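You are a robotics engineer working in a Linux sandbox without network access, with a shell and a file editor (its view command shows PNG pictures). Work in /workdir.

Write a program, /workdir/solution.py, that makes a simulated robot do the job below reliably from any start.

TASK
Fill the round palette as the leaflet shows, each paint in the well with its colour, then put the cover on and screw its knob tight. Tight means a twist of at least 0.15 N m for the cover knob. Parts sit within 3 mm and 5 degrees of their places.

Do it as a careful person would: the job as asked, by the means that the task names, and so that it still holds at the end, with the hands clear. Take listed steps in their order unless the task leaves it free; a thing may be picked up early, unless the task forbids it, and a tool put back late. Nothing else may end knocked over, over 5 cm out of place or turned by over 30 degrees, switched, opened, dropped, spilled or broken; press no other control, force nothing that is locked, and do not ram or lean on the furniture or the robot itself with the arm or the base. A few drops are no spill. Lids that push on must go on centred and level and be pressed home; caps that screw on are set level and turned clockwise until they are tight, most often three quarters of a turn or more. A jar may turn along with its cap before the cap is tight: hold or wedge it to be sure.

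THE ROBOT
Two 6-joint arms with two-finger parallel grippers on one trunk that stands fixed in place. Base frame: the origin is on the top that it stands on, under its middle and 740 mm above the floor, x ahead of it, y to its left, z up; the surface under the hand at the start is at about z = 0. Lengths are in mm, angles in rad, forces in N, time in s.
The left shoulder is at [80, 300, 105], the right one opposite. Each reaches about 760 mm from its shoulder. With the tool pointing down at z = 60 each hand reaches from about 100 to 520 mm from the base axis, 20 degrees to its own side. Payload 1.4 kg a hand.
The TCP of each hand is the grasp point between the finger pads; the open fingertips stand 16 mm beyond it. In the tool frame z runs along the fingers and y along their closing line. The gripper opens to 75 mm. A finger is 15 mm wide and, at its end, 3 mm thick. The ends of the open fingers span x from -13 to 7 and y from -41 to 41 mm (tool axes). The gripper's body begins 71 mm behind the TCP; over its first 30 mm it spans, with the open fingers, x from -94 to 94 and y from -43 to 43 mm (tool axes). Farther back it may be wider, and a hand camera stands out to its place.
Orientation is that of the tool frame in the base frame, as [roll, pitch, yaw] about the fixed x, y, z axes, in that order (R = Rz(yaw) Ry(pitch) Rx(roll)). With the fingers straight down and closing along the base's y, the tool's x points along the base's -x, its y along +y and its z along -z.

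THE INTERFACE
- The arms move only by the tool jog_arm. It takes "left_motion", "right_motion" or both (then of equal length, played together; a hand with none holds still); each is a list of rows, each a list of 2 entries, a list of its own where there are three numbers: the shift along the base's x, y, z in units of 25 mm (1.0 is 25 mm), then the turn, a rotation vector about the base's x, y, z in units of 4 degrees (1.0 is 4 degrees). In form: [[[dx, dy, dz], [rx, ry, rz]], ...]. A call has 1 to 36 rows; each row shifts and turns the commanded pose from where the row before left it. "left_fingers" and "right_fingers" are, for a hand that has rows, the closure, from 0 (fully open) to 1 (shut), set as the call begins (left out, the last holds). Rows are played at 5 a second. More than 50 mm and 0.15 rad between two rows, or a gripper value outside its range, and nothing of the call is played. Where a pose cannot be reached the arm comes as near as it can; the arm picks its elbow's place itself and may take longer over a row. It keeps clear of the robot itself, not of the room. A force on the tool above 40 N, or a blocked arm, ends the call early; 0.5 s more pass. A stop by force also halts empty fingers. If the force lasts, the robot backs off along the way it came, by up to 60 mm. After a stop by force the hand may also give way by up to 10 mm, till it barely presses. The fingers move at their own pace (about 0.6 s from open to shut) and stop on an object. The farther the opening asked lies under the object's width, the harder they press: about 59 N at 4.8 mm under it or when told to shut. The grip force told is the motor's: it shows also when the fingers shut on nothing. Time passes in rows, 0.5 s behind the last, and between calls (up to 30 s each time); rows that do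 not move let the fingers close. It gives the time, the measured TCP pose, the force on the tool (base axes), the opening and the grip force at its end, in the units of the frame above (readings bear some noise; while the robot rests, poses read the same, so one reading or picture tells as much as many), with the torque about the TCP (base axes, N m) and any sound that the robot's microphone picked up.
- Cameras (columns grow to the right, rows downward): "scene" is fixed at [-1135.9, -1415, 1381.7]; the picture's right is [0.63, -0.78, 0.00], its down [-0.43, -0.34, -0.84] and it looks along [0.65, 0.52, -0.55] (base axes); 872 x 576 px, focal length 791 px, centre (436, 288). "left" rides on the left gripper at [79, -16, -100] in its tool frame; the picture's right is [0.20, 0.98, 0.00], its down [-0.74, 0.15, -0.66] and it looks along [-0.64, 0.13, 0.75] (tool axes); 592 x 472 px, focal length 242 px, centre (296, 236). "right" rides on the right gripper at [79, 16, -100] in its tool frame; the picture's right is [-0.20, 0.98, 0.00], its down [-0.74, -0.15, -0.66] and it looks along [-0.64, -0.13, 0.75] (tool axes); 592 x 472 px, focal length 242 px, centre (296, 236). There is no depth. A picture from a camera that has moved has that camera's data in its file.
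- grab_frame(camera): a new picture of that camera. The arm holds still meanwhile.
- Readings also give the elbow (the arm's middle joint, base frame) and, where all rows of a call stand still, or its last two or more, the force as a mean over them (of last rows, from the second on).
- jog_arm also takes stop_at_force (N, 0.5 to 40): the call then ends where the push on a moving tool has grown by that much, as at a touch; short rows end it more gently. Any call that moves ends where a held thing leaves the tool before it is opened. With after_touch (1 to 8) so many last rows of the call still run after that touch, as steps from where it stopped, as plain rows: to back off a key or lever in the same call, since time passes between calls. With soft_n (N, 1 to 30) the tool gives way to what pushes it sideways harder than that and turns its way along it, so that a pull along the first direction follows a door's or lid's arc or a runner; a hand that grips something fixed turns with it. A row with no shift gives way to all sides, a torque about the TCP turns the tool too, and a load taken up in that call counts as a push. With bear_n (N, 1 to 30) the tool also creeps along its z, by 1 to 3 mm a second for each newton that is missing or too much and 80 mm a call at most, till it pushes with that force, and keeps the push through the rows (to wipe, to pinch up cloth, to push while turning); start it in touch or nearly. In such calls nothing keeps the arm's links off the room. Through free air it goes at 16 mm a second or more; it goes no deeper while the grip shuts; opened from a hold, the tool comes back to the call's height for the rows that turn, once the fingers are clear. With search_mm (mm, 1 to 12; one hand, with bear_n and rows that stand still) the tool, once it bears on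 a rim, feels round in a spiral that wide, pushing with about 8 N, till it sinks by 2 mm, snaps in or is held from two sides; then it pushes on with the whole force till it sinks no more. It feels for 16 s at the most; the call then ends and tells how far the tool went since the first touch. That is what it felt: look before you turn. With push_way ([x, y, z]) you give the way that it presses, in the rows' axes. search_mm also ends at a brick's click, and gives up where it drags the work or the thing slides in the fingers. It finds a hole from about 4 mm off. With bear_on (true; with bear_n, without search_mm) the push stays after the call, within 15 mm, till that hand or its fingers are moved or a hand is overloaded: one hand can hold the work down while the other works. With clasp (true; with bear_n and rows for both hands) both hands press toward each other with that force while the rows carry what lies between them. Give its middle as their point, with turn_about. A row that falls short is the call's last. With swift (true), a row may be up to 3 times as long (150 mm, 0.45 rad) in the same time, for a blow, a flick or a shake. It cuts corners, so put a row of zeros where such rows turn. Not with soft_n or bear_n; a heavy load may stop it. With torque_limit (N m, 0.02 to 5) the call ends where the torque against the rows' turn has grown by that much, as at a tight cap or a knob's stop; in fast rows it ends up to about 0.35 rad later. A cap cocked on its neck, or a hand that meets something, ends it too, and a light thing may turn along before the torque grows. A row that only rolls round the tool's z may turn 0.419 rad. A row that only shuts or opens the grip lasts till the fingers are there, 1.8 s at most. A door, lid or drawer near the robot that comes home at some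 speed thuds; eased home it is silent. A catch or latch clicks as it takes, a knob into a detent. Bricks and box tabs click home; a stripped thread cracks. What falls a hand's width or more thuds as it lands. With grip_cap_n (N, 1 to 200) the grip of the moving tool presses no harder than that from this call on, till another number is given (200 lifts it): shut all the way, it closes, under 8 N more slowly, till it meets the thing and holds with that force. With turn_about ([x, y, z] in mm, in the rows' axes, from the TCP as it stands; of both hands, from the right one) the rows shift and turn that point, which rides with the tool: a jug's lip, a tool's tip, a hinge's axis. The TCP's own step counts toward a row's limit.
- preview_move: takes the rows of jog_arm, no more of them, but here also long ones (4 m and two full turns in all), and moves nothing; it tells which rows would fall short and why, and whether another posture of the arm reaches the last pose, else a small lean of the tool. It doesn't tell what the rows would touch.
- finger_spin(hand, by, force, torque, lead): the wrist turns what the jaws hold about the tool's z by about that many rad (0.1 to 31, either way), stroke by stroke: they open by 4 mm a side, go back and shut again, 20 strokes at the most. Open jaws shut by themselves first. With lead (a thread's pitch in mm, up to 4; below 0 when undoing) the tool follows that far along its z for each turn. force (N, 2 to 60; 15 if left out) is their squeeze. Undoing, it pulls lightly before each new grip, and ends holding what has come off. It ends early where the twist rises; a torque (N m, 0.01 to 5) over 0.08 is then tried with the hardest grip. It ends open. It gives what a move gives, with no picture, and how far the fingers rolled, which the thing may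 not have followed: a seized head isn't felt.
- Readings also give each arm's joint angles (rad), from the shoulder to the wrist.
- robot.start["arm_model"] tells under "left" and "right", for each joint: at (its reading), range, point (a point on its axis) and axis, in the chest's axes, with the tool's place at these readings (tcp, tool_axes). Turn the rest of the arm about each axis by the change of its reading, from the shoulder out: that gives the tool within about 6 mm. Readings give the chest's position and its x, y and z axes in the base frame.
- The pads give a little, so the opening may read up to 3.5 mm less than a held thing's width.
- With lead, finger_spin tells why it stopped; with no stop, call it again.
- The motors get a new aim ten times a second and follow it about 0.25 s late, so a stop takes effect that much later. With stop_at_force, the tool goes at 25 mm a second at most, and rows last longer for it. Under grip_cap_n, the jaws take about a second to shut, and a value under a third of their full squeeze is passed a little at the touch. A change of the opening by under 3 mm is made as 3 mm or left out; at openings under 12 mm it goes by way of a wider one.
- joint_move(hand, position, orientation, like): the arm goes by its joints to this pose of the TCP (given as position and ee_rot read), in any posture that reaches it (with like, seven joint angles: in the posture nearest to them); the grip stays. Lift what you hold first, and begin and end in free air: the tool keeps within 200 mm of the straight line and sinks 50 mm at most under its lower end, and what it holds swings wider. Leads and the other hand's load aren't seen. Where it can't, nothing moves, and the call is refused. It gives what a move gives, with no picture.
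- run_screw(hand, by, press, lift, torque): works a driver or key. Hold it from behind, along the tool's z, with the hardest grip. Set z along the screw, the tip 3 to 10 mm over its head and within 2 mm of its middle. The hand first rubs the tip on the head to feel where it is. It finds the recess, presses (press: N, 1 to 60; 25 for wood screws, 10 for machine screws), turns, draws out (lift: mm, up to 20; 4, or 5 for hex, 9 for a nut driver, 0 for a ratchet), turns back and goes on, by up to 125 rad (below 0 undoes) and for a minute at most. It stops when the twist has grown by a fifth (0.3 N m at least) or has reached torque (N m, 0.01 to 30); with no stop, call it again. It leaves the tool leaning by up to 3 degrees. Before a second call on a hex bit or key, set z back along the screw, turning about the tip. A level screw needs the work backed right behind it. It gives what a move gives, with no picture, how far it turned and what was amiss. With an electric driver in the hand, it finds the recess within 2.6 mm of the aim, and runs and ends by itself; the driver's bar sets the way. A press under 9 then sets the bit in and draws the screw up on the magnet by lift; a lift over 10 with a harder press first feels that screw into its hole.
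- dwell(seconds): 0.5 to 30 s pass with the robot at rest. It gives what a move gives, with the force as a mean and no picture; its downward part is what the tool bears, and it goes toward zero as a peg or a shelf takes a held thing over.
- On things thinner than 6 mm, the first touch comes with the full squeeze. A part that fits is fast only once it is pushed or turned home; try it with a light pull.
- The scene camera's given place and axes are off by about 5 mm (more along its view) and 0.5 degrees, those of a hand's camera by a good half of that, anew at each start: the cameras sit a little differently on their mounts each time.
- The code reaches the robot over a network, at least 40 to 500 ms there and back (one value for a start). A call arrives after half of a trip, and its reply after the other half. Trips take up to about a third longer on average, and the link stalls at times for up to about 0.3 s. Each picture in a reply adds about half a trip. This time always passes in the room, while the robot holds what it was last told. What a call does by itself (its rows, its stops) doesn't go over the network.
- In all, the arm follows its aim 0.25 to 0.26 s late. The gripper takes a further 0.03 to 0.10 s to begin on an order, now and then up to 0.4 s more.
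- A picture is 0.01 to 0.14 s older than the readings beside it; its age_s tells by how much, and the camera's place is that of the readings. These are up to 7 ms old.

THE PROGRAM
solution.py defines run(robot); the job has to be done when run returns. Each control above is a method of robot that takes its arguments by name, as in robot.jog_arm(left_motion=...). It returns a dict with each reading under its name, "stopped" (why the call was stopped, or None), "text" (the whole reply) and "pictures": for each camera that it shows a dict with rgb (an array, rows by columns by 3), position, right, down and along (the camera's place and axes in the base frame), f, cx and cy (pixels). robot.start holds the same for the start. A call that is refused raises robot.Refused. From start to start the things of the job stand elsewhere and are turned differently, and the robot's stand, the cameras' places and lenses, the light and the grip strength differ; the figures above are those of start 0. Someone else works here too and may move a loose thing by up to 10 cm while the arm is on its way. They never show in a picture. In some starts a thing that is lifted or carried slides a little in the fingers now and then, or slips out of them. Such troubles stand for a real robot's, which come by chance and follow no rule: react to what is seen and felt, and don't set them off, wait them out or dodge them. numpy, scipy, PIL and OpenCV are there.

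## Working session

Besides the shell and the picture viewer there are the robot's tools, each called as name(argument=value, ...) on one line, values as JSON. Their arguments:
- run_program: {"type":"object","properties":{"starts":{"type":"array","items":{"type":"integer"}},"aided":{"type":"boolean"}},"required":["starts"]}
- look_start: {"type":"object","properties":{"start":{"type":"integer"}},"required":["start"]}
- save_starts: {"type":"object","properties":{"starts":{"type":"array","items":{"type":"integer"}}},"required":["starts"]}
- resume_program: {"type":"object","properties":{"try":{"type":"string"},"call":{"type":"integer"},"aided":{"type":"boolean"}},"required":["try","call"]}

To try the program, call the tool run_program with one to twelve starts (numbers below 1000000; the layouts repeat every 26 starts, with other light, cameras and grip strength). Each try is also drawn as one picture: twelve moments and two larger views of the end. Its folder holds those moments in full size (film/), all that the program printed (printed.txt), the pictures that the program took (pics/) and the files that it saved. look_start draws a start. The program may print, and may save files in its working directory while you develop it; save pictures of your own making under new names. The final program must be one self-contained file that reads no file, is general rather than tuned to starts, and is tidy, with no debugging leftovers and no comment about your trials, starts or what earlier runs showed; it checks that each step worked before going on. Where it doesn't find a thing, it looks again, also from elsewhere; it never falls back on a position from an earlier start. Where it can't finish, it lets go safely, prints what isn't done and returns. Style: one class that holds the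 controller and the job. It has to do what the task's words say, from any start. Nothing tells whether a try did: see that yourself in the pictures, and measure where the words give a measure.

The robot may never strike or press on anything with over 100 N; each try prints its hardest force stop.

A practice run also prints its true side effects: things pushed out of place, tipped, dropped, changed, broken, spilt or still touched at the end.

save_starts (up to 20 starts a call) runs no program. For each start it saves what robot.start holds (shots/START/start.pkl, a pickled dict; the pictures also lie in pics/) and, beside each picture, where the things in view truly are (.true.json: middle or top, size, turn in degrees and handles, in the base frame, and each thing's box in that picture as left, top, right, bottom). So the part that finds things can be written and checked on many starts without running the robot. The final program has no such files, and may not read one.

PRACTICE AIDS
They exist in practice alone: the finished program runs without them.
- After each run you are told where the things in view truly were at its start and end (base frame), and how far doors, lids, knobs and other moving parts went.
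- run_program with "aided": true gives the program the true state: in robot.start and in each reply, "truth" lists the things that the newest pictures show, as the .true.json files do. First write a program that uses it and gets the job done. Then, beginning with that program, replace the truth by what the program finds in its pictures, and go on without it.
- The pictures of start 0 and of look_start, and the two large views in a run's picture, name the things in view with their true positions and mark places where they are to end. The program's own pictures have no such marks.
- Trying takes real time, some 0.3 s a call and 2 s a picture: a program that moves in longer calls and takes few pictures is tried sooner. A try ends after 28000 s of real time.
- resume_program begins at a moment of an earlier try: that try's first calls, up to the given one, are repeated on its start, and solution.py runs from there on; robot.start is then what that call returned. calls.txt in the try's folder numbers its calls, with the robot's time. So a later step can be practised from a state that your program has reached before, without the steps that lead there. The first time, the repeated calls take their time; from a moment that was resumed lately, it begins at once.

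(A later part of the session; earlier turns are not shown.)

run_program(starts=[64,68,70,73,74,75,76,77,78,79,80,81], aided=true)

```text
start 64: the program ran to its end; ended at 819 s after 427 calls; force stops 0; side effects: none; picture: runs/042_start64/film.png
truly, at the start (base frame, mm): round palette middle [389.0, -221.0, 35.0], turned -89.0 degrees; blue paint pan middle [192.0, -89.0, 10.0], turned -31.0 degrees; red paint pan middle [360.0, -47.0, 10.0], turned -17.0 degrees; green paint pan middle [468.0, -39.0, 10.0], turned 12.0 degrees; yellow paint pan middle [225.0, 44.0, 10.0], turned 28.0 degrees; purple paint pan middle [384.0, 75.0, 10.0], turned 18.0 degrees; orange paint pan middle [505.0, 69.0, 10.0], turned 19.0 degrees; teal paint pan middle [299.0, 175.0, 10.0], turned -5.0 degrees; pink paint pan middle [396.0, 180.0, 10.0], turned 17.0 degrees; grey paint pot middle [236.0, -378.0, 10.0], turned -124.0 degrees; black paint pot middle [176.0, -363.0, 10.0], turned -71.0 degrees; brown paint pot middle [163.0, -459.0, 10.0], turned -105.0 degrees; palette cover middle [412.0, -465.0, 18.0], turned -90.0 degrees; cover knob middle [570.0, 102.0, 9.0], turned -78.0 degrees; palette leaflet middle [638.0, -200.0, 133.0], turned -90.0 degrees; saucer middle [57.0, -535.0, 14.0], turned -90.0 degrees
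truly, at the end (base frame, mm): round palette middle [320.0, -223.0, 35.0], turned -89.0 degrees; blue paint pan middle [267.0, -172.0, 22.0], turned 136.0 degrees; red paint pan middle [321.0, -297.0, 22.0], turned -90.0 degrees; green paint pan middle [371.0, -170.0, 22.0], turned 46.0 degrees; yellow paint pan middle [394.0, -222.0, 22.0], turned 1.0 degrees; purple paint pan middle [245.0, -224.0, 22.0], turned -179.0 degrees; orange paint pan middle [372.0, -274.0, 22.0], turned -44.0 degrees; teal paint pan middle [318.0, -149.0, 22.0], turned 91.0 degrees; pink paint pan middle [268.0, -275.0, 22.0], turned -134.0 degrees; grey paint pot middle [335.0, -247.0, 22.0], turned -154.0 degrees; black paint pot middle [333.0, -198.0, 22.0], turned 80.0 degrees; brown paint pot middle [291.0, -223.0, 22.0], turned -44.0 degrees; palette cover middle [320.0, -223.0, 39.0], turned -50.0 degrees; cover knob middle [320.0, -223.0, 66.0], turned -157.0 degrees; saucer middle [57.0, -535.0, 14.0], turned -90.0 degrees; palette leaflet middle [638.0, -200.0, 133.0], turned -90.0 degrees
The palette is filled, its cover is on and the knob is tight.

start 68: the program ran to its end; ended at 1039 s after 512 calls; force stops 0; side effects: none; picture: runs/042_start68/film.png
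truly, at the start (base frame, mm): round palette middle [350.0, -210.0, 35.0], turned -83.0 degrees; blue paint pan middle [258.0, -29.0, 10.0], turned -3.0 degrees; red paint pan middle [318.0, -25.0, 10.0], turned 6.0 degrees; green paint pan middle [430.0, -27.0, 10.0], turned 11.0 degrees; yellow paint pan middle [273.0, 75.0, 10.0], turned 50.0 degrees; purple paint pan middle [355.0, 75.0, 10.0], turned 5.0 degrees; orange paint pan middle [476.0, 91.0, 10.0], turned -3.0 degrees; teal paint pan middle [269.0, 187.0, 10.0], turned 14.0 degrees; pink paint pan middle [382.0, 216.0, 10.0], turned -5.0 degrees; grey paint pot middle [229.0, -376.0, 10.0], turned -126.0 degrees; black paint pot middle [154.0, -331.0, 10.0], turned -60.0 degrees; brown paint pot middle [188.0, -442.0, 10.0], turned -91.0 degrees; palette cover middle [453.0, -500.0, 18.0], turned -94.0 degrees; cover knob middle [539.0, 161.0, 9.0], turned -92.0 degrees; unfinished study middle [82.0, -680.0, 33.0], turned -90.0 degrees; saucer middle [57.0, -535.0, 14.0], turned -90.0 degrees
truly, at the end (base frame, mm): round palette middle [349.0, -209.0, 35.0], turned -83.0 degrees; blue paint pan middle [291.0, -164.0, 22.0], turned 142.0 degrees; red paint pan middle [358.0, -282.0, 22.0], turned -83.0 degrees; green paint pan middle [396.0, -151.0, 22.0], turned 52.0 degrees; yellow paint pan middle [423.0, -201.0, 22.0], turned 7.0 degrees; purple paint pan middle [276.0, -218.0, 22.0], turned -173.0 degrees; orange paint pan middle [408.0, -256.0, 22.0], turned -38.0 degrees; teal paint pan middle [340.0, -137.0, 22.0], turned 97.0 degrees; pink paint pan middle [304.0, -267.0, 22.0], turned -128.0 degrees; grey paint pot middle [366.0, -232.0, 22.0], turned -150.0 degrees; black paint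 pot middle [360.0, -183.0, 22.0], turned 70.0 degrees; brown paint pot middle [321.0, -214.0, 22.0], turned -34.0 degrees; palette cover middle [349.0, -209.0, 39.0], turned -94.0 degrees; cover knob middle [349.0, -209.0, 66.0], turned 70.0 degrees; unfinished study middle [82.0, -680.0, 33.0], turned -90.0 degrees; palette leaflet middle [634.0, -115.0, 133.0], turned -90.0 degrees
The palette is filled, its cover is on and the knob is tight.

start 70: the program ran to its end; ended at 935 s after 475 calls; force stops 0; side effects: none; picture: runs/042_start70/film.png
truly, at the start (base frame, mm): round palette middle [333.0, -149.0, 35.0], turned -89.0 degrees; blue paint pan middle [258.0, 23.0, 10.0], turned -3.0 degrees; red paint pan middle [343.0, 33.0, 10.0], turned -19.0 degrees; green paint pan middle [476.0, 32.0, 10.0], turned 28.0 degrees; yellow paint pan middle [183.0, 103.0, 10.0], turned 10.0 degrees; purple paint pan middle [264.0, 125.0, 10.0], turned -1.0 degrees; orange paint pan middle [442.0, 148.0, 10.0], turned -5.0 degrees; teal paint pan middle [253.0, 263.0, 10.0], turned -22.0 degrees; pink paint pan middle [332.0, 237.0, 10.0], turned 10.0 degrees; grey paint pot middle [150.0, -214.0, 10.0], turned -107.0 degrees; black paint pot middle [146.0, -375.0, 10.0], turned -70.0 degrees; palette cover middle [348.0, -405.0, 18.0], turned -88.0 degrees; cover knob middle [519.0, 137.0, 9.0], turned -92.0 degrees; palette leaflet middle [593.0, -242.0, 133.0], turned -91.0 degrees
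truly, at the end (base frame, mm): round palette middle [332.0, -149.0, 35.0], turned -89.0 degrees; blue paint pan middle [280.0, -98.0, 22.0], turned 135.0 degrees; red paint pan middle [333.0, -223.0, 22.0], turned -89.0 degrees; green paint pan middle [384.0, -97.0, 22.0], turned 46.0 degrees; yellow paint pan middle [407.0, -149.0, 22.0], turned 1.0 degrees; purple paint pan middle [259.0, -151.0, 22.0], turned -180.0 degrees; orange paint pan middle [386.0, -201.0, 22.0], turned -44.0 degrees; teal paint pan middle [331.0, -75.0, 22.0], turned 91.0 degrees; pink paint pan middle [281.0, -202.0, 22.0], turned -134.0 degrees; grey paint pot middle [348.0, -174.0, 22.0], turned -152.0 degrees; black paint pot middle [346.0, -124.0, 22.0], turned -23.0 degrees; brown paint pot middle [304.0, -150.0, 22.0], turned 26.0 degrees; palette cover middle [332.0, -150.0, 39.0], turned -45.0 degrees; cover knob middle [332.0, -149.0, 66.0], turned 53.0 degrees; saucer middle [7.0, -485.0, 14.0], turned -90.0 degrees; palette leaflet middle [593.0, -242.0, 133.0], turned -91.0 degrees
The palette is filled, its cover is on and the knob is tight.

start 73: the program ran to its end; ended at 1029 s after 466 calls; force stops 0; side effects: none; picture: runs/042_start73/film.png
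truly, at the start (base frame, mm): round palette middle [364.0, -207.0, 35.0], turned -97.0 degrees; red paint pan middle [400.0, -18.0, 10.0], turned -9.0 degrees; green paint pan middle [481.0, -30.0, 10.0], turned -3.0 degrees; yellow paint pan middle [207.0, 46.0, 10.0], turned 42.0 degrees; purple paint pan middle [401.0, 73.0, 10.0], turned 2.0 degrees; orange paint pan middle [467.0, 82.0, 10.0], turned -13.0 degrees; teal paint pan middle [307.0, 214.0, 10.0], turned -35.0 degrees; pink paint pan middle [314.0, 96.0, 10.0], turned 1.0 degrees; grey paint pot middle [234.0, -377.0, 10.0], turned -78.0 degrees; black paint pot middle [204.0, -328.0, 10.0], turned -96.0 degrees; brown paint pot middle [218.0, -440.0, 10.0], turned -103.0 degrees; palette cover middle [412.0, -515.0, 18.0], turned -79.0 degrees; cover knob middle [470.0, 193.0, 9.0], turned -99.0 degrees; palette leaflet middle [633.0, -116.0, 133.0], turned -93.0 degrees; saucer middle [57.0, -535.0, 14.0], turned -90.0 degrees
truly, at the end (base frame, mm): round palette middle [364.0, -207.0, 35.0], turned -97.0 degrees; blue paint pan middle [319.0, -150.0, 22.0], turned 128.0 degrees; red paint pan middle [355.0, -280.0, 22.0], turned -97.0 degrees; green paint pan middle [422.0, -162.0, 22.0], turned 38.0 degrees; yellow paint pan middle [438.0, -217.0, 22.0], turned -7.0 degrees; purple paint pan middle [292.0, -198.0, 22.0], turned 173.0 degrees; orange paint pan middle [410.0, -265.0, 22.0], turned -52.0 degrees; teal paint pan middle [373.0, -134.0, 22.0], turned 83.0 degrees; pink paint pan middle [306.0, -253.0, 22.0], turned -142.0 degrees; grey paint pot middle [376.0, -234.0, 22.0], turned -114.0 degrees; black paint pot middle [381.0, -185.0, 22.0], turned 2.0 degrees; brown paint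 pot middle [336.0, -203.0, 22.0], turned -65.0 degrees; palette cover middle [364.0, -207.0, 39.0], turned -36.0 degrees; cover knob middle [364.0, -207.0, 66.0], turned 149.0 degrees; saucer middle [57.0, -535.0, 14.0], turned -90.0 degrees; unfinished study middle [82.0, -680.0, 33.0], turned -90.0 degrees
The palette is filled, its cover is on and the knob is tight.

start 74: the program ran to its end; ended at 933 s after 435 calls; force stops 0; side effects: none; picture: runs/042_start74/film.png
truly, at the start (base frame, mm): round palette middle [329.0, -189.0, 35.0], turned -90.0 degrees; blue paint pan middle [243.0, -20.0, 10.0], turned -13.0 degrees; red paint pan middle [402.0, -25.0, 10.0], turned -1.0 degrees; green paint pan middle [486.0, -47.0, 10.0], turned -8.0 degrees; yellow paint pan middle [312.0, 40.0, 10.0], turned 2.0 degrees; purple paint pan middle [385.0, 77.0, 10.0], turned 6.0 degrees; orange paint pan middle [508.0, 95.0, 10.0], turned -20.0 degrees; teal paint pan middle [177.0, 139.0, 10.0], turned 4.0 degrees; pink paint pan middle [367.0, 174.0, 10.0], turned 11.0 degrees; grey paint pot middle [257.0, -374.0, 10.0], turned -102.0 degrees; black paint pot middle [194.0, -411.0, 10.0], turned -117.0 degrees; brown paint pot middle [258.0, -507.0, 10.0], turned -82.0 degrees; palette cover middle [402.0, -466.0, 18.0], turned -89.0 degrees; cover knob middle [587.0, 101.0, 9.0], turned -110.0 degrees; palette leaflet middle [638.0, -200.0, 133.0], turned -90.0 degrees; saucer middle [57.0, -535.0, 14.0], turned -90.0 degrees
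truly, at the end (base frame, mm): round palette middle [329.0, -190.0, 35.0], turned -90.0 degrees; blue paint pan middle [277.0, -138.0, 22.0], turned 135.0 degrees; red paint pan middle [329.0, -263.0, 22.0], turned -90.0 degrees; green paint pan middle [382.0, -138.0, 22.0], turned 45.0 degrees; yellow paint pan middle [403.0, -190.0, 22.0], turned 0.0 degrees; purple paint pan middle [255.0, -189.0, 22.0], turned 180.0 degrees; orange paint pan middle [381.0, -242.0, 22.0], turned -45.0 degrees; teal paint pan middle [329.0, -116.0, 22.0], turned 89.0 degrees; pink paint pan middle [277.0, -241.0, 22.0], turned -135.0 degrees; grey paint pot middle [343.0, -214.0, 22.0], turned -147.0 degrees; black paint pot middle [344.0, -166.0, 22.0], turned -12.0 degrees; brown paint pot middle [300.0, -189.0, 22.0], turned -97.0 degrees; palette cover middle [329.0, -190.0, 39.0], turned -42.0 degrees; cover knob middle [329.0, -190.0, 66.0], turned 133.0 degrees; saucer middle [57.0, -535.0, 14.0], turned -90.0 degrees; palette leaflet middle [638.0, -200.0, 133.0], turned -90.0 degrees
The palette is filled, its cover is on and the knob is tight.

start 75: the program ran to its end; ended at 1045 s after 481 calls; force stops 0; side effects: none; picture: runs/042_start75/film.png
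truly, at the start (base frame, mm): round palette middle [385.0, -196.0, 35.0], turned -87.0 degrees; blue paint pan middle [187.0, -142.0, 10.0], turned -37.0 degrees; red paint pan middle [363.0, -21.0, 10.0], turned 14.0 degrees; green paint pan middle [426.0, -14.0, 10.0], turned -3.0 degrees; yellow paint pan middle [252.0, 7.0, 10.0], turned 39.0 degrees; purple paint pan middle [385.0, 77.0, 10.0], turned 6.0 degrees; orange paint pan middle [490.0, -24.0, 10.0], turned 0.0 degrees; teal paint pan middle [216.0, 180.0, 10.0], turned -45.0 degrees; pink paint pan middle [348.0, 184.0, 10.0], turned -20.0 degrees; grey paint pot middle [223.0, -319.0, 10.0], turned -74.0 degrees; black paint pot middle [151.0, -331.0, 10.0], turned -75.0 degrees; brown paint pot middle [190.0, -470.0, 10.0], turned -122.0 degrees; palette cover middle [405.0, -460.0, 18.0], turned -89.0 degrees; cover knob middle [589.0, 54.0, 9.0], turned -69.0 degrees; palette leaflet middle [638.0, -204.0, 133.0], turned -90.0 degrees; saucer middle [57.0, -535.0, 14.0], turned -90.0 degrees
truly, at the end (base frame, mm): round palette middle [385.0, -196.0, 35.0], turned -87.0 degrees; blue paint pan middle [330.0, -146.0, 22.0], turned 139.0 degrees; red paint pan middle [389.0, -269.0, 22.0], turned -87.0 degrees; green paint pan middle [435.0, -141.0, 22.0], turned 49.0 degrees; yellow paint pan middle [459.0, -192.0, 22.0], turned 3.0 degrees; purple paint pan middle [311.0, -199.0, 22.0], turned -177.0 degrees; orange paint pan middle [440.0, -246.0, 22.0], turned -42.0 degrees; teal paint pan middle [381.0, -121.0, 22.0], turned 93.0 degrees; pink paint pan middle [336.0, -250.0, 22.0], turned -132.0 degrees; grey paint pot middle [401.0, -220.0, 22.0], turned -96.0 degrees; black paint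 pot middle [398.0, -171.0, 22.0], turned 21.0 degrees; brown paint pot middle [356.0, -197.0, 22.0], turned -72.0 degrees; palette cover middle [385.0, -195.0, 39.0], turned -53.0 degrees; cover knob middle [385.0, -196.0, 66.0], turned -147.0 degrees; saucer middle [57.0, -535.0, 14.0], turned -90.0 degrees; palette leaflet middle [639.0, -204.0, 133.0], turned -90.0 degrees
The palette is filled, its cover is on and the knob is tight.

start 76: the program ran to its end; ended at 887 s after 447 calls; force stops 0; side effects: none; picture: runs/042_start76/film.png
truly, at the start (base frame, mm): round palette middle [388.0, -202.0, 35.0], turned -97.0 degrees; blue paint pan middle [227.0, 2.0, 10.0], turned -13.0 degrees; red paint pan middle [307.0, -23.0, 10.0], turned 11.0 degrees; green paint pan middle [504.0, -20.0, 10.0], turned 1.0 degrees; yellow paint pan middle [298.0, 70.0, 10.0], turned 2.0 degrees; purple paint pan middle [383.0, 24.0, 10.0], turned 25.0 degrees; orange paint pan middle [477.0, 82.0, 10.0], turned -29.0 degrees; teal paint pan middle [223.0, 190.0, 10.0], turned 19.0 degrees; pink paint pan middle [396.0, 213.0, 10.0], turned 2.0 degrees; grey paint pot middle [224.0, -338.0, 10.0], turned -60.0 degrees; black paint pot middle [255.0, -411.0, 10.0], turned -73.0 degrees; brown paint pot middle [146.0, -416.0, 10.0], turned -86.0 degrees; palette cover middle [419.0, -462.0, 18.0], turned -89.0 degrees; cover knob middle [532.0, 172.0, 9.0], turned -74.0 degrees; palette leaflet middle [652.0, -233.0, 133.0], turned -90.0 degrees; saucer middle [57.0, -535.0, 14.0], turned -90.0 degrees
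truly, at the end (base frame, mm): round palette middle [389.0, -202.0, 35.0], turned -97.0 degrees; blue paint pan middle [343.0, -145.0, 22.0], turned 128.0 degrees; red paint pan middle [380.0, -275.0, 22.0], turned -97.0 degrees; green paint pan middle [447.0, -157.0, 22.0], turned 39.0 degrees; yellow paint pan middle [462.0, -211.0, 22.0], turned -6.0 degrees; purple paint pan middle [316.0, -193.0, 22.0], turned 174.0 degrees; orange paint pan middle [435.0, -261.0, 22.0], turned -52.0 degrees; teal paint pan middle [397.0, -129.0, 22.0], turned 84.0 degrees; pink paint pan middle [331.0, -248.0, 22.0], turned -142.0 degrees; grey paint pot middle [400.0, -229.0, 22.0], turned -95.0 degrees; black paint pot middle [405.0, -180.0, 22.0], turned 9.0 degrees; brown paint pot middle [361.0, -200.0, 22.0], turned 0.0 degrees; palette cover middle [389.0, -202.0, 39.0], turned -44.0 degrees; cover knob middle [389.0, -202.0, 66.0], turned 25.0 degrees; saucer middle [57.0, -535.0, 14.0], turned -90.0 degrees; palette leaflet middle [652.0, -233.0, 133.0], turned -90.0 degrees
Trouble with the knob: it is not on the post.
The palette is filled, its cover is on and the knob is tight.

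start 77: the program ran to its end; ended at 916 s after 454 calls; force stops 0; side effects: none; picture: runs/042_start77/film.png
truly, at the start (base frame, mm): round palette middle [380.0, -191.0, 35.0], turned -92.0 degrees; blue paint pan middle [211.0, -33.0, 10.0], turned 17.0 degrees; red paint pan middle [385.0, -15.0, 10.0], turned 1.0 degrees; green paint pan middle [448.0, -20.0, 10.0], turned 7.0 degrees; yellow paint pan middle [299.0, 4.0, 10.0], turned 29.0 degrees; purple paint pan middle [385.0, 77.0, 10.0], turned 6.0 degrees; orange paint pan middle [516.0, 78.0, 10.0], turned -10.0 degrees; teal paint pan middle [163.0, 147.0, 10.0], turned 13.0 degrees; pink paint pan middle [342.0, 182.0, 10.0], turned -6.0 degrees; black paint pot middle [204.0, -338.0, 10.0], turned -73.0 degrees; brown paint pot middle [146.0, -406.0, 10.0], turned -94.0 degrees; palette cover middle [401.0, -444.0, 18.0], turned -87.0 degrees; cover knob middle [483.0, 207.0, 9.0], turned -114.0 degrees; palette leaflet middle [644.0, -194.0, 133.0], turned -92.0 degrees; saucer middle [57.0, -535.0, 14.0], turned -90.0 degrees
truly, at the end (base frame, mm): round palette middle [380.0, -190.0, 35.0], turned -92.0 degrees; blue paint pan middle [330.0, -137.0, 22.0], turned 133.0 degrees; red paint pan middle [377.0, -264.0, 22.0], turned -91.0 degrees; green paint pan middle [434.0, -140.0, 22.0], turned 43.0 degrees; yellow paint pan middle [454.0, -194.0, 22.0], turned -2.0 degrees; purple paint pan middle [306.0, -188.0, 22.0], turned 179.0 degrees; orange paint pan middle [430.0, -245.0, 22.0], turned -47.0 degrees; teal paint pan middle [382.0, -117.0, 22.0], turned 88.0 degrees; pink paint pan middle [326.0, -240.0, 22.0], turned -137.0 degrees; grey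 paint pot middle [393.0, -216.0, 22.0], turned -170.0 degrees; black paint pot middle [395.0, -167.0, 22.0], turned 31.0 degrees; brown paint pot middle [352.0, -189.0, 22.0], turned -21.0 degrees; palette cover middle [380.0, -191.0, 39.0], turned -36.0 degrees; cover knob middle [380.0, -190.0, 66.0], turned 138.0 degrees; saucer middle [57.0, -535.0, 14.0], turned -90.0 degrees; palette leaflet middle [644.0, -194.0, 133.0], turned -92.0 degrees
The palette is filled, its cover is on and the knob is tight.

start 78: the program ran to its end; ended at 1030 s after 506 calls; force stops 0; side effects: none; picture: runs/042_start78/film.png
truly, at the start (base frame, mm): round palette middle [337.0, -202.0, 35.0], turned -99.0 degrees; red paint pan middle [376.0, -13.0, 10.0], turned -1.0 degrees; green paint pan middle [473.0, -15.0, 10.0], turned 12.0 degrees; purple paint pan middle [289.0, -14.0, 10.0], turned -13.0 degrees; orange paint pan middle [470.0, 85.0, 10.0], turned -5.0 degrees; teal paint pan middle [245.0, 189.0, 10.0], turned -12.0 degrees; pink paint pan middle [353.0, 81.0, 10.0], turned -27.0 degrees; grey paint pot middle [210.0, -369.0, 10.0], turned -91.0 degrees; black paint pot middle [210.0, -429.0, 10.0], turned -61.0 degrees; brown paint pot middle [223.0, -505.0, 10.0], turned -103.0 degrees; palette cover middle [408.0, -466.0, 18.0], turned -92.0 degrees; cover knob middle [462.0, 195.0, 9.0], turned -96.0 degrees; palette leaflet middle [644.0, -154.0, 133.0], turned -92.0 degrees; saucer middle [57.0, -535.0, 14.0], turned -90.0 degrees
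truly, at the end (base frame, mm): round palette middle [337.0, -202.0, 35.0], turned -99.0 degrees; blue paint pan middle [294.0, -142.0, 22.0], turned 126.0 degrees; red paint pan middle [326.0, -275.0, 22.0], turned -99.0 degrees; green paint pan middle [397.0, -159.0, 22.0], turned 37.0 degrees; yellow paint pan middle [410.0, -214.0, 22.0], turned -9.0 degrees; purple paint pan middle [264.0, -191.0, 22.0], turned 171.0 degrees; orange paint pan middle [381.0, -261.0, 22.0], turned -54.0 degrees; teal paint pan middle [349.0, -130.0, 22.0], turned 81.0 degrees; pink paint pan middle [277.0, -245.0, 22.0], turned -144.0 degrees; grey paint pot middle [348.0, -228.0, 22.0], turned -117.0 degrees; black paint pot middle [355.0, -180.0, 22.0], turned 32.0 degrees; brown paint pot middle [310.0, -198.0, 22.0], turned -58.0 degrees; palette cover middle [337.0, -202.0, 39.0], turned -46.0 degrees; cover knob middle [337.0, -202.0, 66.0], turned 159.0 degrees; saucer middle [57.0, -535.0, 14.0], turned -90.0 degrees; unfinished study middle [82.0, -680.0, 33.0], turned -90.0 degrees
Trouble with the green pan: something is in the hand's way.
The palette is filled, its cover is on and the knob is tight.

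start 79: the program ran to its end; ended at 972 s after 494 calls; force stops 0; side effects: none; picture: runs/042_start79/film.png
truly, at the start (base frame, mm): round palette middle [316.0, -147.0, 35.0], turned -95.0 degrees; blue paint pan middle [129.0, -43.0, 10.0], turned -32.0 degrees; red paint pan middle [313.0, 29.0, 10.0], turned 7.0 degrees; green paint pan middle [435.0, 30.0, 10.0], turned 4.0 degrees; yellow paint pan middle [127.0, 96.0, 10.0], turned 44.0 degrees; purple paint pan middle [209.0, 126.0, 10.0], turned 6.0 degrees; orange paint pan middle [412.0, 131.0, 10.0], turned -3.0 degrees; teal paint pan middle [228.0, 239.0, 10.0], turned -9.0 degrees; pink paint pan middle [328.0, 157.0, 10.0], turned 3.0 degrees; grey paint pot middle [141.0, -210.0, 10.0], turned -103.0 degrees; black paint pot middle [200.0, -339.0, 10.0], turned -98.0 degrees; palette cover middle [352.0, -462.0, 18.0], turned -91.0 degrees; cover knob middle [396.0, 213.0, 9.0], turned -99.0 degrees; palette leaflet middle [594.0, -156.0, 133.0], turned -91.0 degrees; saucer middle [7.0, -485.0, 14.0], turned -90.0 degrees
truly, at the end (base frame, mm): round palette middle [316.0, -146.0, 35.0], turned -95.0 degrees; blue paint pan middle [269.0, -90.0, 22.0], turned 129.0 degrees; red paint pan middle [309.0, -221.0, 22.0], turned -95.0 degrees; green paint pan middle [373.0, -100.0, 22.0], turned 40.0 degrees; yellow paint pan middle [389.0, -153.0, 22.0], turned -5.0 degrees; purple paint pan middle [243.0, -140.0, 22.0], turned 174.0 degrees; orange paint pan middle [363.0, -203.0, 22.0], turned -51.0 degrees; teal paint pan middle [323.0, -73.0, 22.0], turned 85.0 degrees; pink paint pan middle [259.0, -193.0, 22.0], turned -140.0 degrees; grey paint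 pot middle [328.0, -172.0, 22.0], turned -153.0 degrees; black paint pot middle [333.0, -123.0, 22.0], turned 2.0 degrees; brown paint pot middle [287.0, -144.0, 22.0], turned -54.0 degrees; palette cover middle [317.0, -147.0, 39.0], turned -32.0 degrees; cover knob middle [316.0, -146.0, 66.0], turned 142.0 degrees; saucer middle [7.0, -485.0, 14.0], turned -90.0 degrees; palette leaflet middle [594.0, -156.0, 133.0], turned -91.0 degrees
The palette is filled, its cover is on and the knob is tight.

start 80: the program ran to its end; ended at 931 s after 467 calls; force stops 0; side effects: none; picture: runs/042_start80/film.png
truly, at the start (base frame, mm): round palette middle [353.0, -192.0, 35.0], turned -92.0 degrees; blue paint pan middle [210.0, -14.0, 10.0], turned -18.0 degrees; red paint pan middle [376.0, -18.0, 10.0], turned -6.0 degrees; green paint pan middle [446.0, -22.0, 10.0], turned -4.0 degrees; yellow paint pan middle [221.0, 81.0, 10.0], turned -9.0 degrees; purple paint pan middle [293.0, 47.0, 10.0], turned -4.0 degrees; orange paint pan middle [475.0, 72.0, 10.0], turned -21.0 degrees; teal paint pan middle [317.0, 182.0, 10.0], turned 12.0 degrees; pink paint pan middle [404.0, 162.0, 10.0], turned -4.0 degrees; grey paint pot middle [239.0, -361.0, 10.0], turned -81.0 degrees; brown paint pot middle [131.0, -413.0, 10.0], turned -84.0 degrees; palette cover middle [400.0, -471.0, 18.0], turned -92.0 degrees; cover knob middle [539.0, 117.0, 9.0], turned -87.0 degrees; palette leaflet middle [644.0, -207.0, 133.0], turned -90.0 degrees; saucer middle [57.0, -535.0, 14.0], turned -90.0 degrees
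truly, at the end (base frame, mm): round palette middle [353.0, -192.0, 35.0], turned -92.0 degrees; blue paint pan middle [303.0, -138.0, 22.0], turned 133.0 degrees; red paint pan middle [351.0, -266.0, 22.0], turned -93.0 degrees; green paint pan middle [408.0, -142.0, 22.0], turned 43.0 degrees; yellow paint pan middle [427.0, -195.0, 22.0], turned -2.0 degrees; purple paint pan middle [279.0, -189.0, 22.0], turned 178.0 degrees; orange paint pan middle [404.0, -247.0, 22.0], turned -47.0 degrees; teal paint pan middle [355.0, -118.0, 22.0], turned 88.0 degrees; pink paint pan middle [299.0, -243.0, 22.0], turned -137.0 degrees; grey paint pot middle [367.0, -217.0, 22.0], turned -124.0 degrees; black paint pot middle [369.0, -168.0, 22.0], turned -24.0 degrees; brown paint pot middle [325.0, -192.0, 22.0], turned 6.0 degrees; palette cover middle [353.0, -192.0, 39.0], turned -42.0 degrees; cover knob middle [353.0, -192.0, 66.0], turned -77.0 degrees; saucer middle [57.0, -535.0, 14.0], turned -90.0 degrees; palette leaflet middle [644.0, -207.0, 133.0], turned -90.0 degrees
The palette is filled, its cover is on and the knob is tight.

start 81: the program ran to its end; ended at 992 s after 513 calls; force stops 0; side effects: none; picture: runs/042_start81/film.png
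truly, at the start (base frame, mm): round palette middle [322.0, -160.0, 35.0], turned -86.0 degrees; blue paint pan middle [255.0, 26.0, 10.0], turned -24.0 degrees; red paint pan middle [346.0, 19.0, 10.0], turned 2.0 degrees; green paint pan middle [448.0, 20.0, 10.0], turned 3.0 degrees; yellow paint pan middle [155.0, 132.0, 10.0], turned -10.0 degrees; purple paint pan middle [322.0, 117.0, 10.0], turned 1.0 degrees; orange paint pan middle [430.0, 109.0, 10.0], turned 2.0 degrees; teal paint pan middle [262.0, 228.0, 10.0], turned 18.0 degrees; pink paint pan middle [362.0, 237.0, 10.0], turned 11.0 degrees; grey paint pot middle [117.0, -196.0, 10.0], turned -119.0 degrees; black paint pot middle [199.0, -339.0, 10.0], turned -116.0 degrees; brown paint pot middle [154.0, -391.0, 10.0], turned -109.0 degrees; palette cover middle [361.0, -461.0, 18.0], turned -90.0 degrees; cover knob middle [504.0, 187.0, 9.0], turned -119.0 degrees; palette leaflet middle [594.0, -165.0, 133.0], turned -89.0 degrees; saucer middle [7.0, -485.0, 14.0], turned -90.0 degrees
truly, at the end (base frame, mm): round palette middle [322.0, -160.0, 35.0], turned -86.0 degrees; blue paint pan middle [267.0, -111.0, 22.0], turned 139.0 degrees; red paint pan middle [327.0, -234.0, 22.0], turned -87.0 degrees; green paint pan middle [371.0, -105.0, 22.0], turned 49.0 degrees; yellow paint pan middle [395.0, -156.0, 22.0], turned 4.0 degrees; purple paint pan middle [248.0, -164.0, 22.0], turned -176.0 degrees; orange paint pan middle [377.0, -209.0, 22.0], turned -41.0 degrees; teal paint pan middle [317.0, -86.0, 22.0], turned 94.0 degrees; pink paint pan middle [273.0, -215.0, 22.0], turned -131.0 degrees; grey paint pot middle [337.0, -183.0, 22.0], turned -130.0 degrees; black paint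 pot middle [335.0, -135.0, 22.0], turned -4.0 degrees; brown paint pot middle [294.0, -162.0, 22.0], turned -27.0 degrees; palette cover middle [321.0, -160.0, 39.0], turned -31.0 degrees; cover knob middle [322.0, -160.0, 66.0], turned -162.0 degrees; saucer middle [7.0, -485.0, 14.0], turned -90.0 degrees; palette leaflet middle [594.0, -165.0, 133.0], turned -89.0 degrees
Trouble with the knob: stopped in row 16 (left hand): the held thing left the tool; the commanded pose is now the measured one.
The palette is filled, its cover is on and the knob is tight.
```

```bash
cd /workdir && ls && ls runs 2>/dev/null | tail -30; cat mk.sh build.sh
```

```text
__pycache__
build.sh
core.py
dev0.py
dev1.py
dev10.py
dev11.py
dev12.py
dev13.py
dev14.py
dev15.py
dev16.py
dev17.py
dev18.py
dev19.py
dev2.py
dev20.py
dev21.py
dev22.py
dev23.py
dev24.py
dev25.py
dev26.py
dev27.py
dev28.py
dev29.py
dev3.py
dev30.py
dev31.py
dev32.py
dev33.py
dev34.py
dev35.py
dev36.py
dev37.py
dev38.py
dev39.py
dev4.py
dev40.py
dev41.py
dev42.py
dev43.py
dev44.py
dev45.py
dev46.py
dev47.py
dev48.py
dev49.py
dev5.py
dev50.py
dev51.py
dev52.py
dev53.py
dev54.py
dev55.py
dev56.py
dev57.py
dev58.py
dev59.py
dev6.py
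dev60.py
dev61.py
dev62.py
dev63.py
dev64.py
dev65.py
dev66.py
dev67.py
dev68.py
dev69.py
dev7.py
dev70.py
dev71.py
dev72.py
dev73.py
dev74.py
dev75.py
dev76.py
dev8.py
dev9.py
devlib.py
e1.py
e10.py
e11.py
e2.py
e3.py
e4.py
e5.py
e6.py
e7.py
e8.py
e9.py
ed.py
kin.py
mk.sh
mont.py
pics
runs
shots
solution.py
src
start0
tmp
036_start62
036_start63
037_start60
038_start60
039_start60
040_start64
040_start65
040_start66
040_start67
040_start68
040_start69
040_start70
040_start71
040_start72
040_start73
040_start74
040_start86
041_start64
042_start64
042_start68
042_start70
042_start73
042_start74
042_start75
042_start76
042_start77
042_start78
042_start79
042_start80
042_start81
#!/bin/bash
cd /workdir; ./build.sh; cat core.py src/z_dev.py src/z_$1.py > solution.py; python3 -c "import solution"
#!/bin/bash
cd /workdir; cat src/[a-y]_*.py > core.py
```

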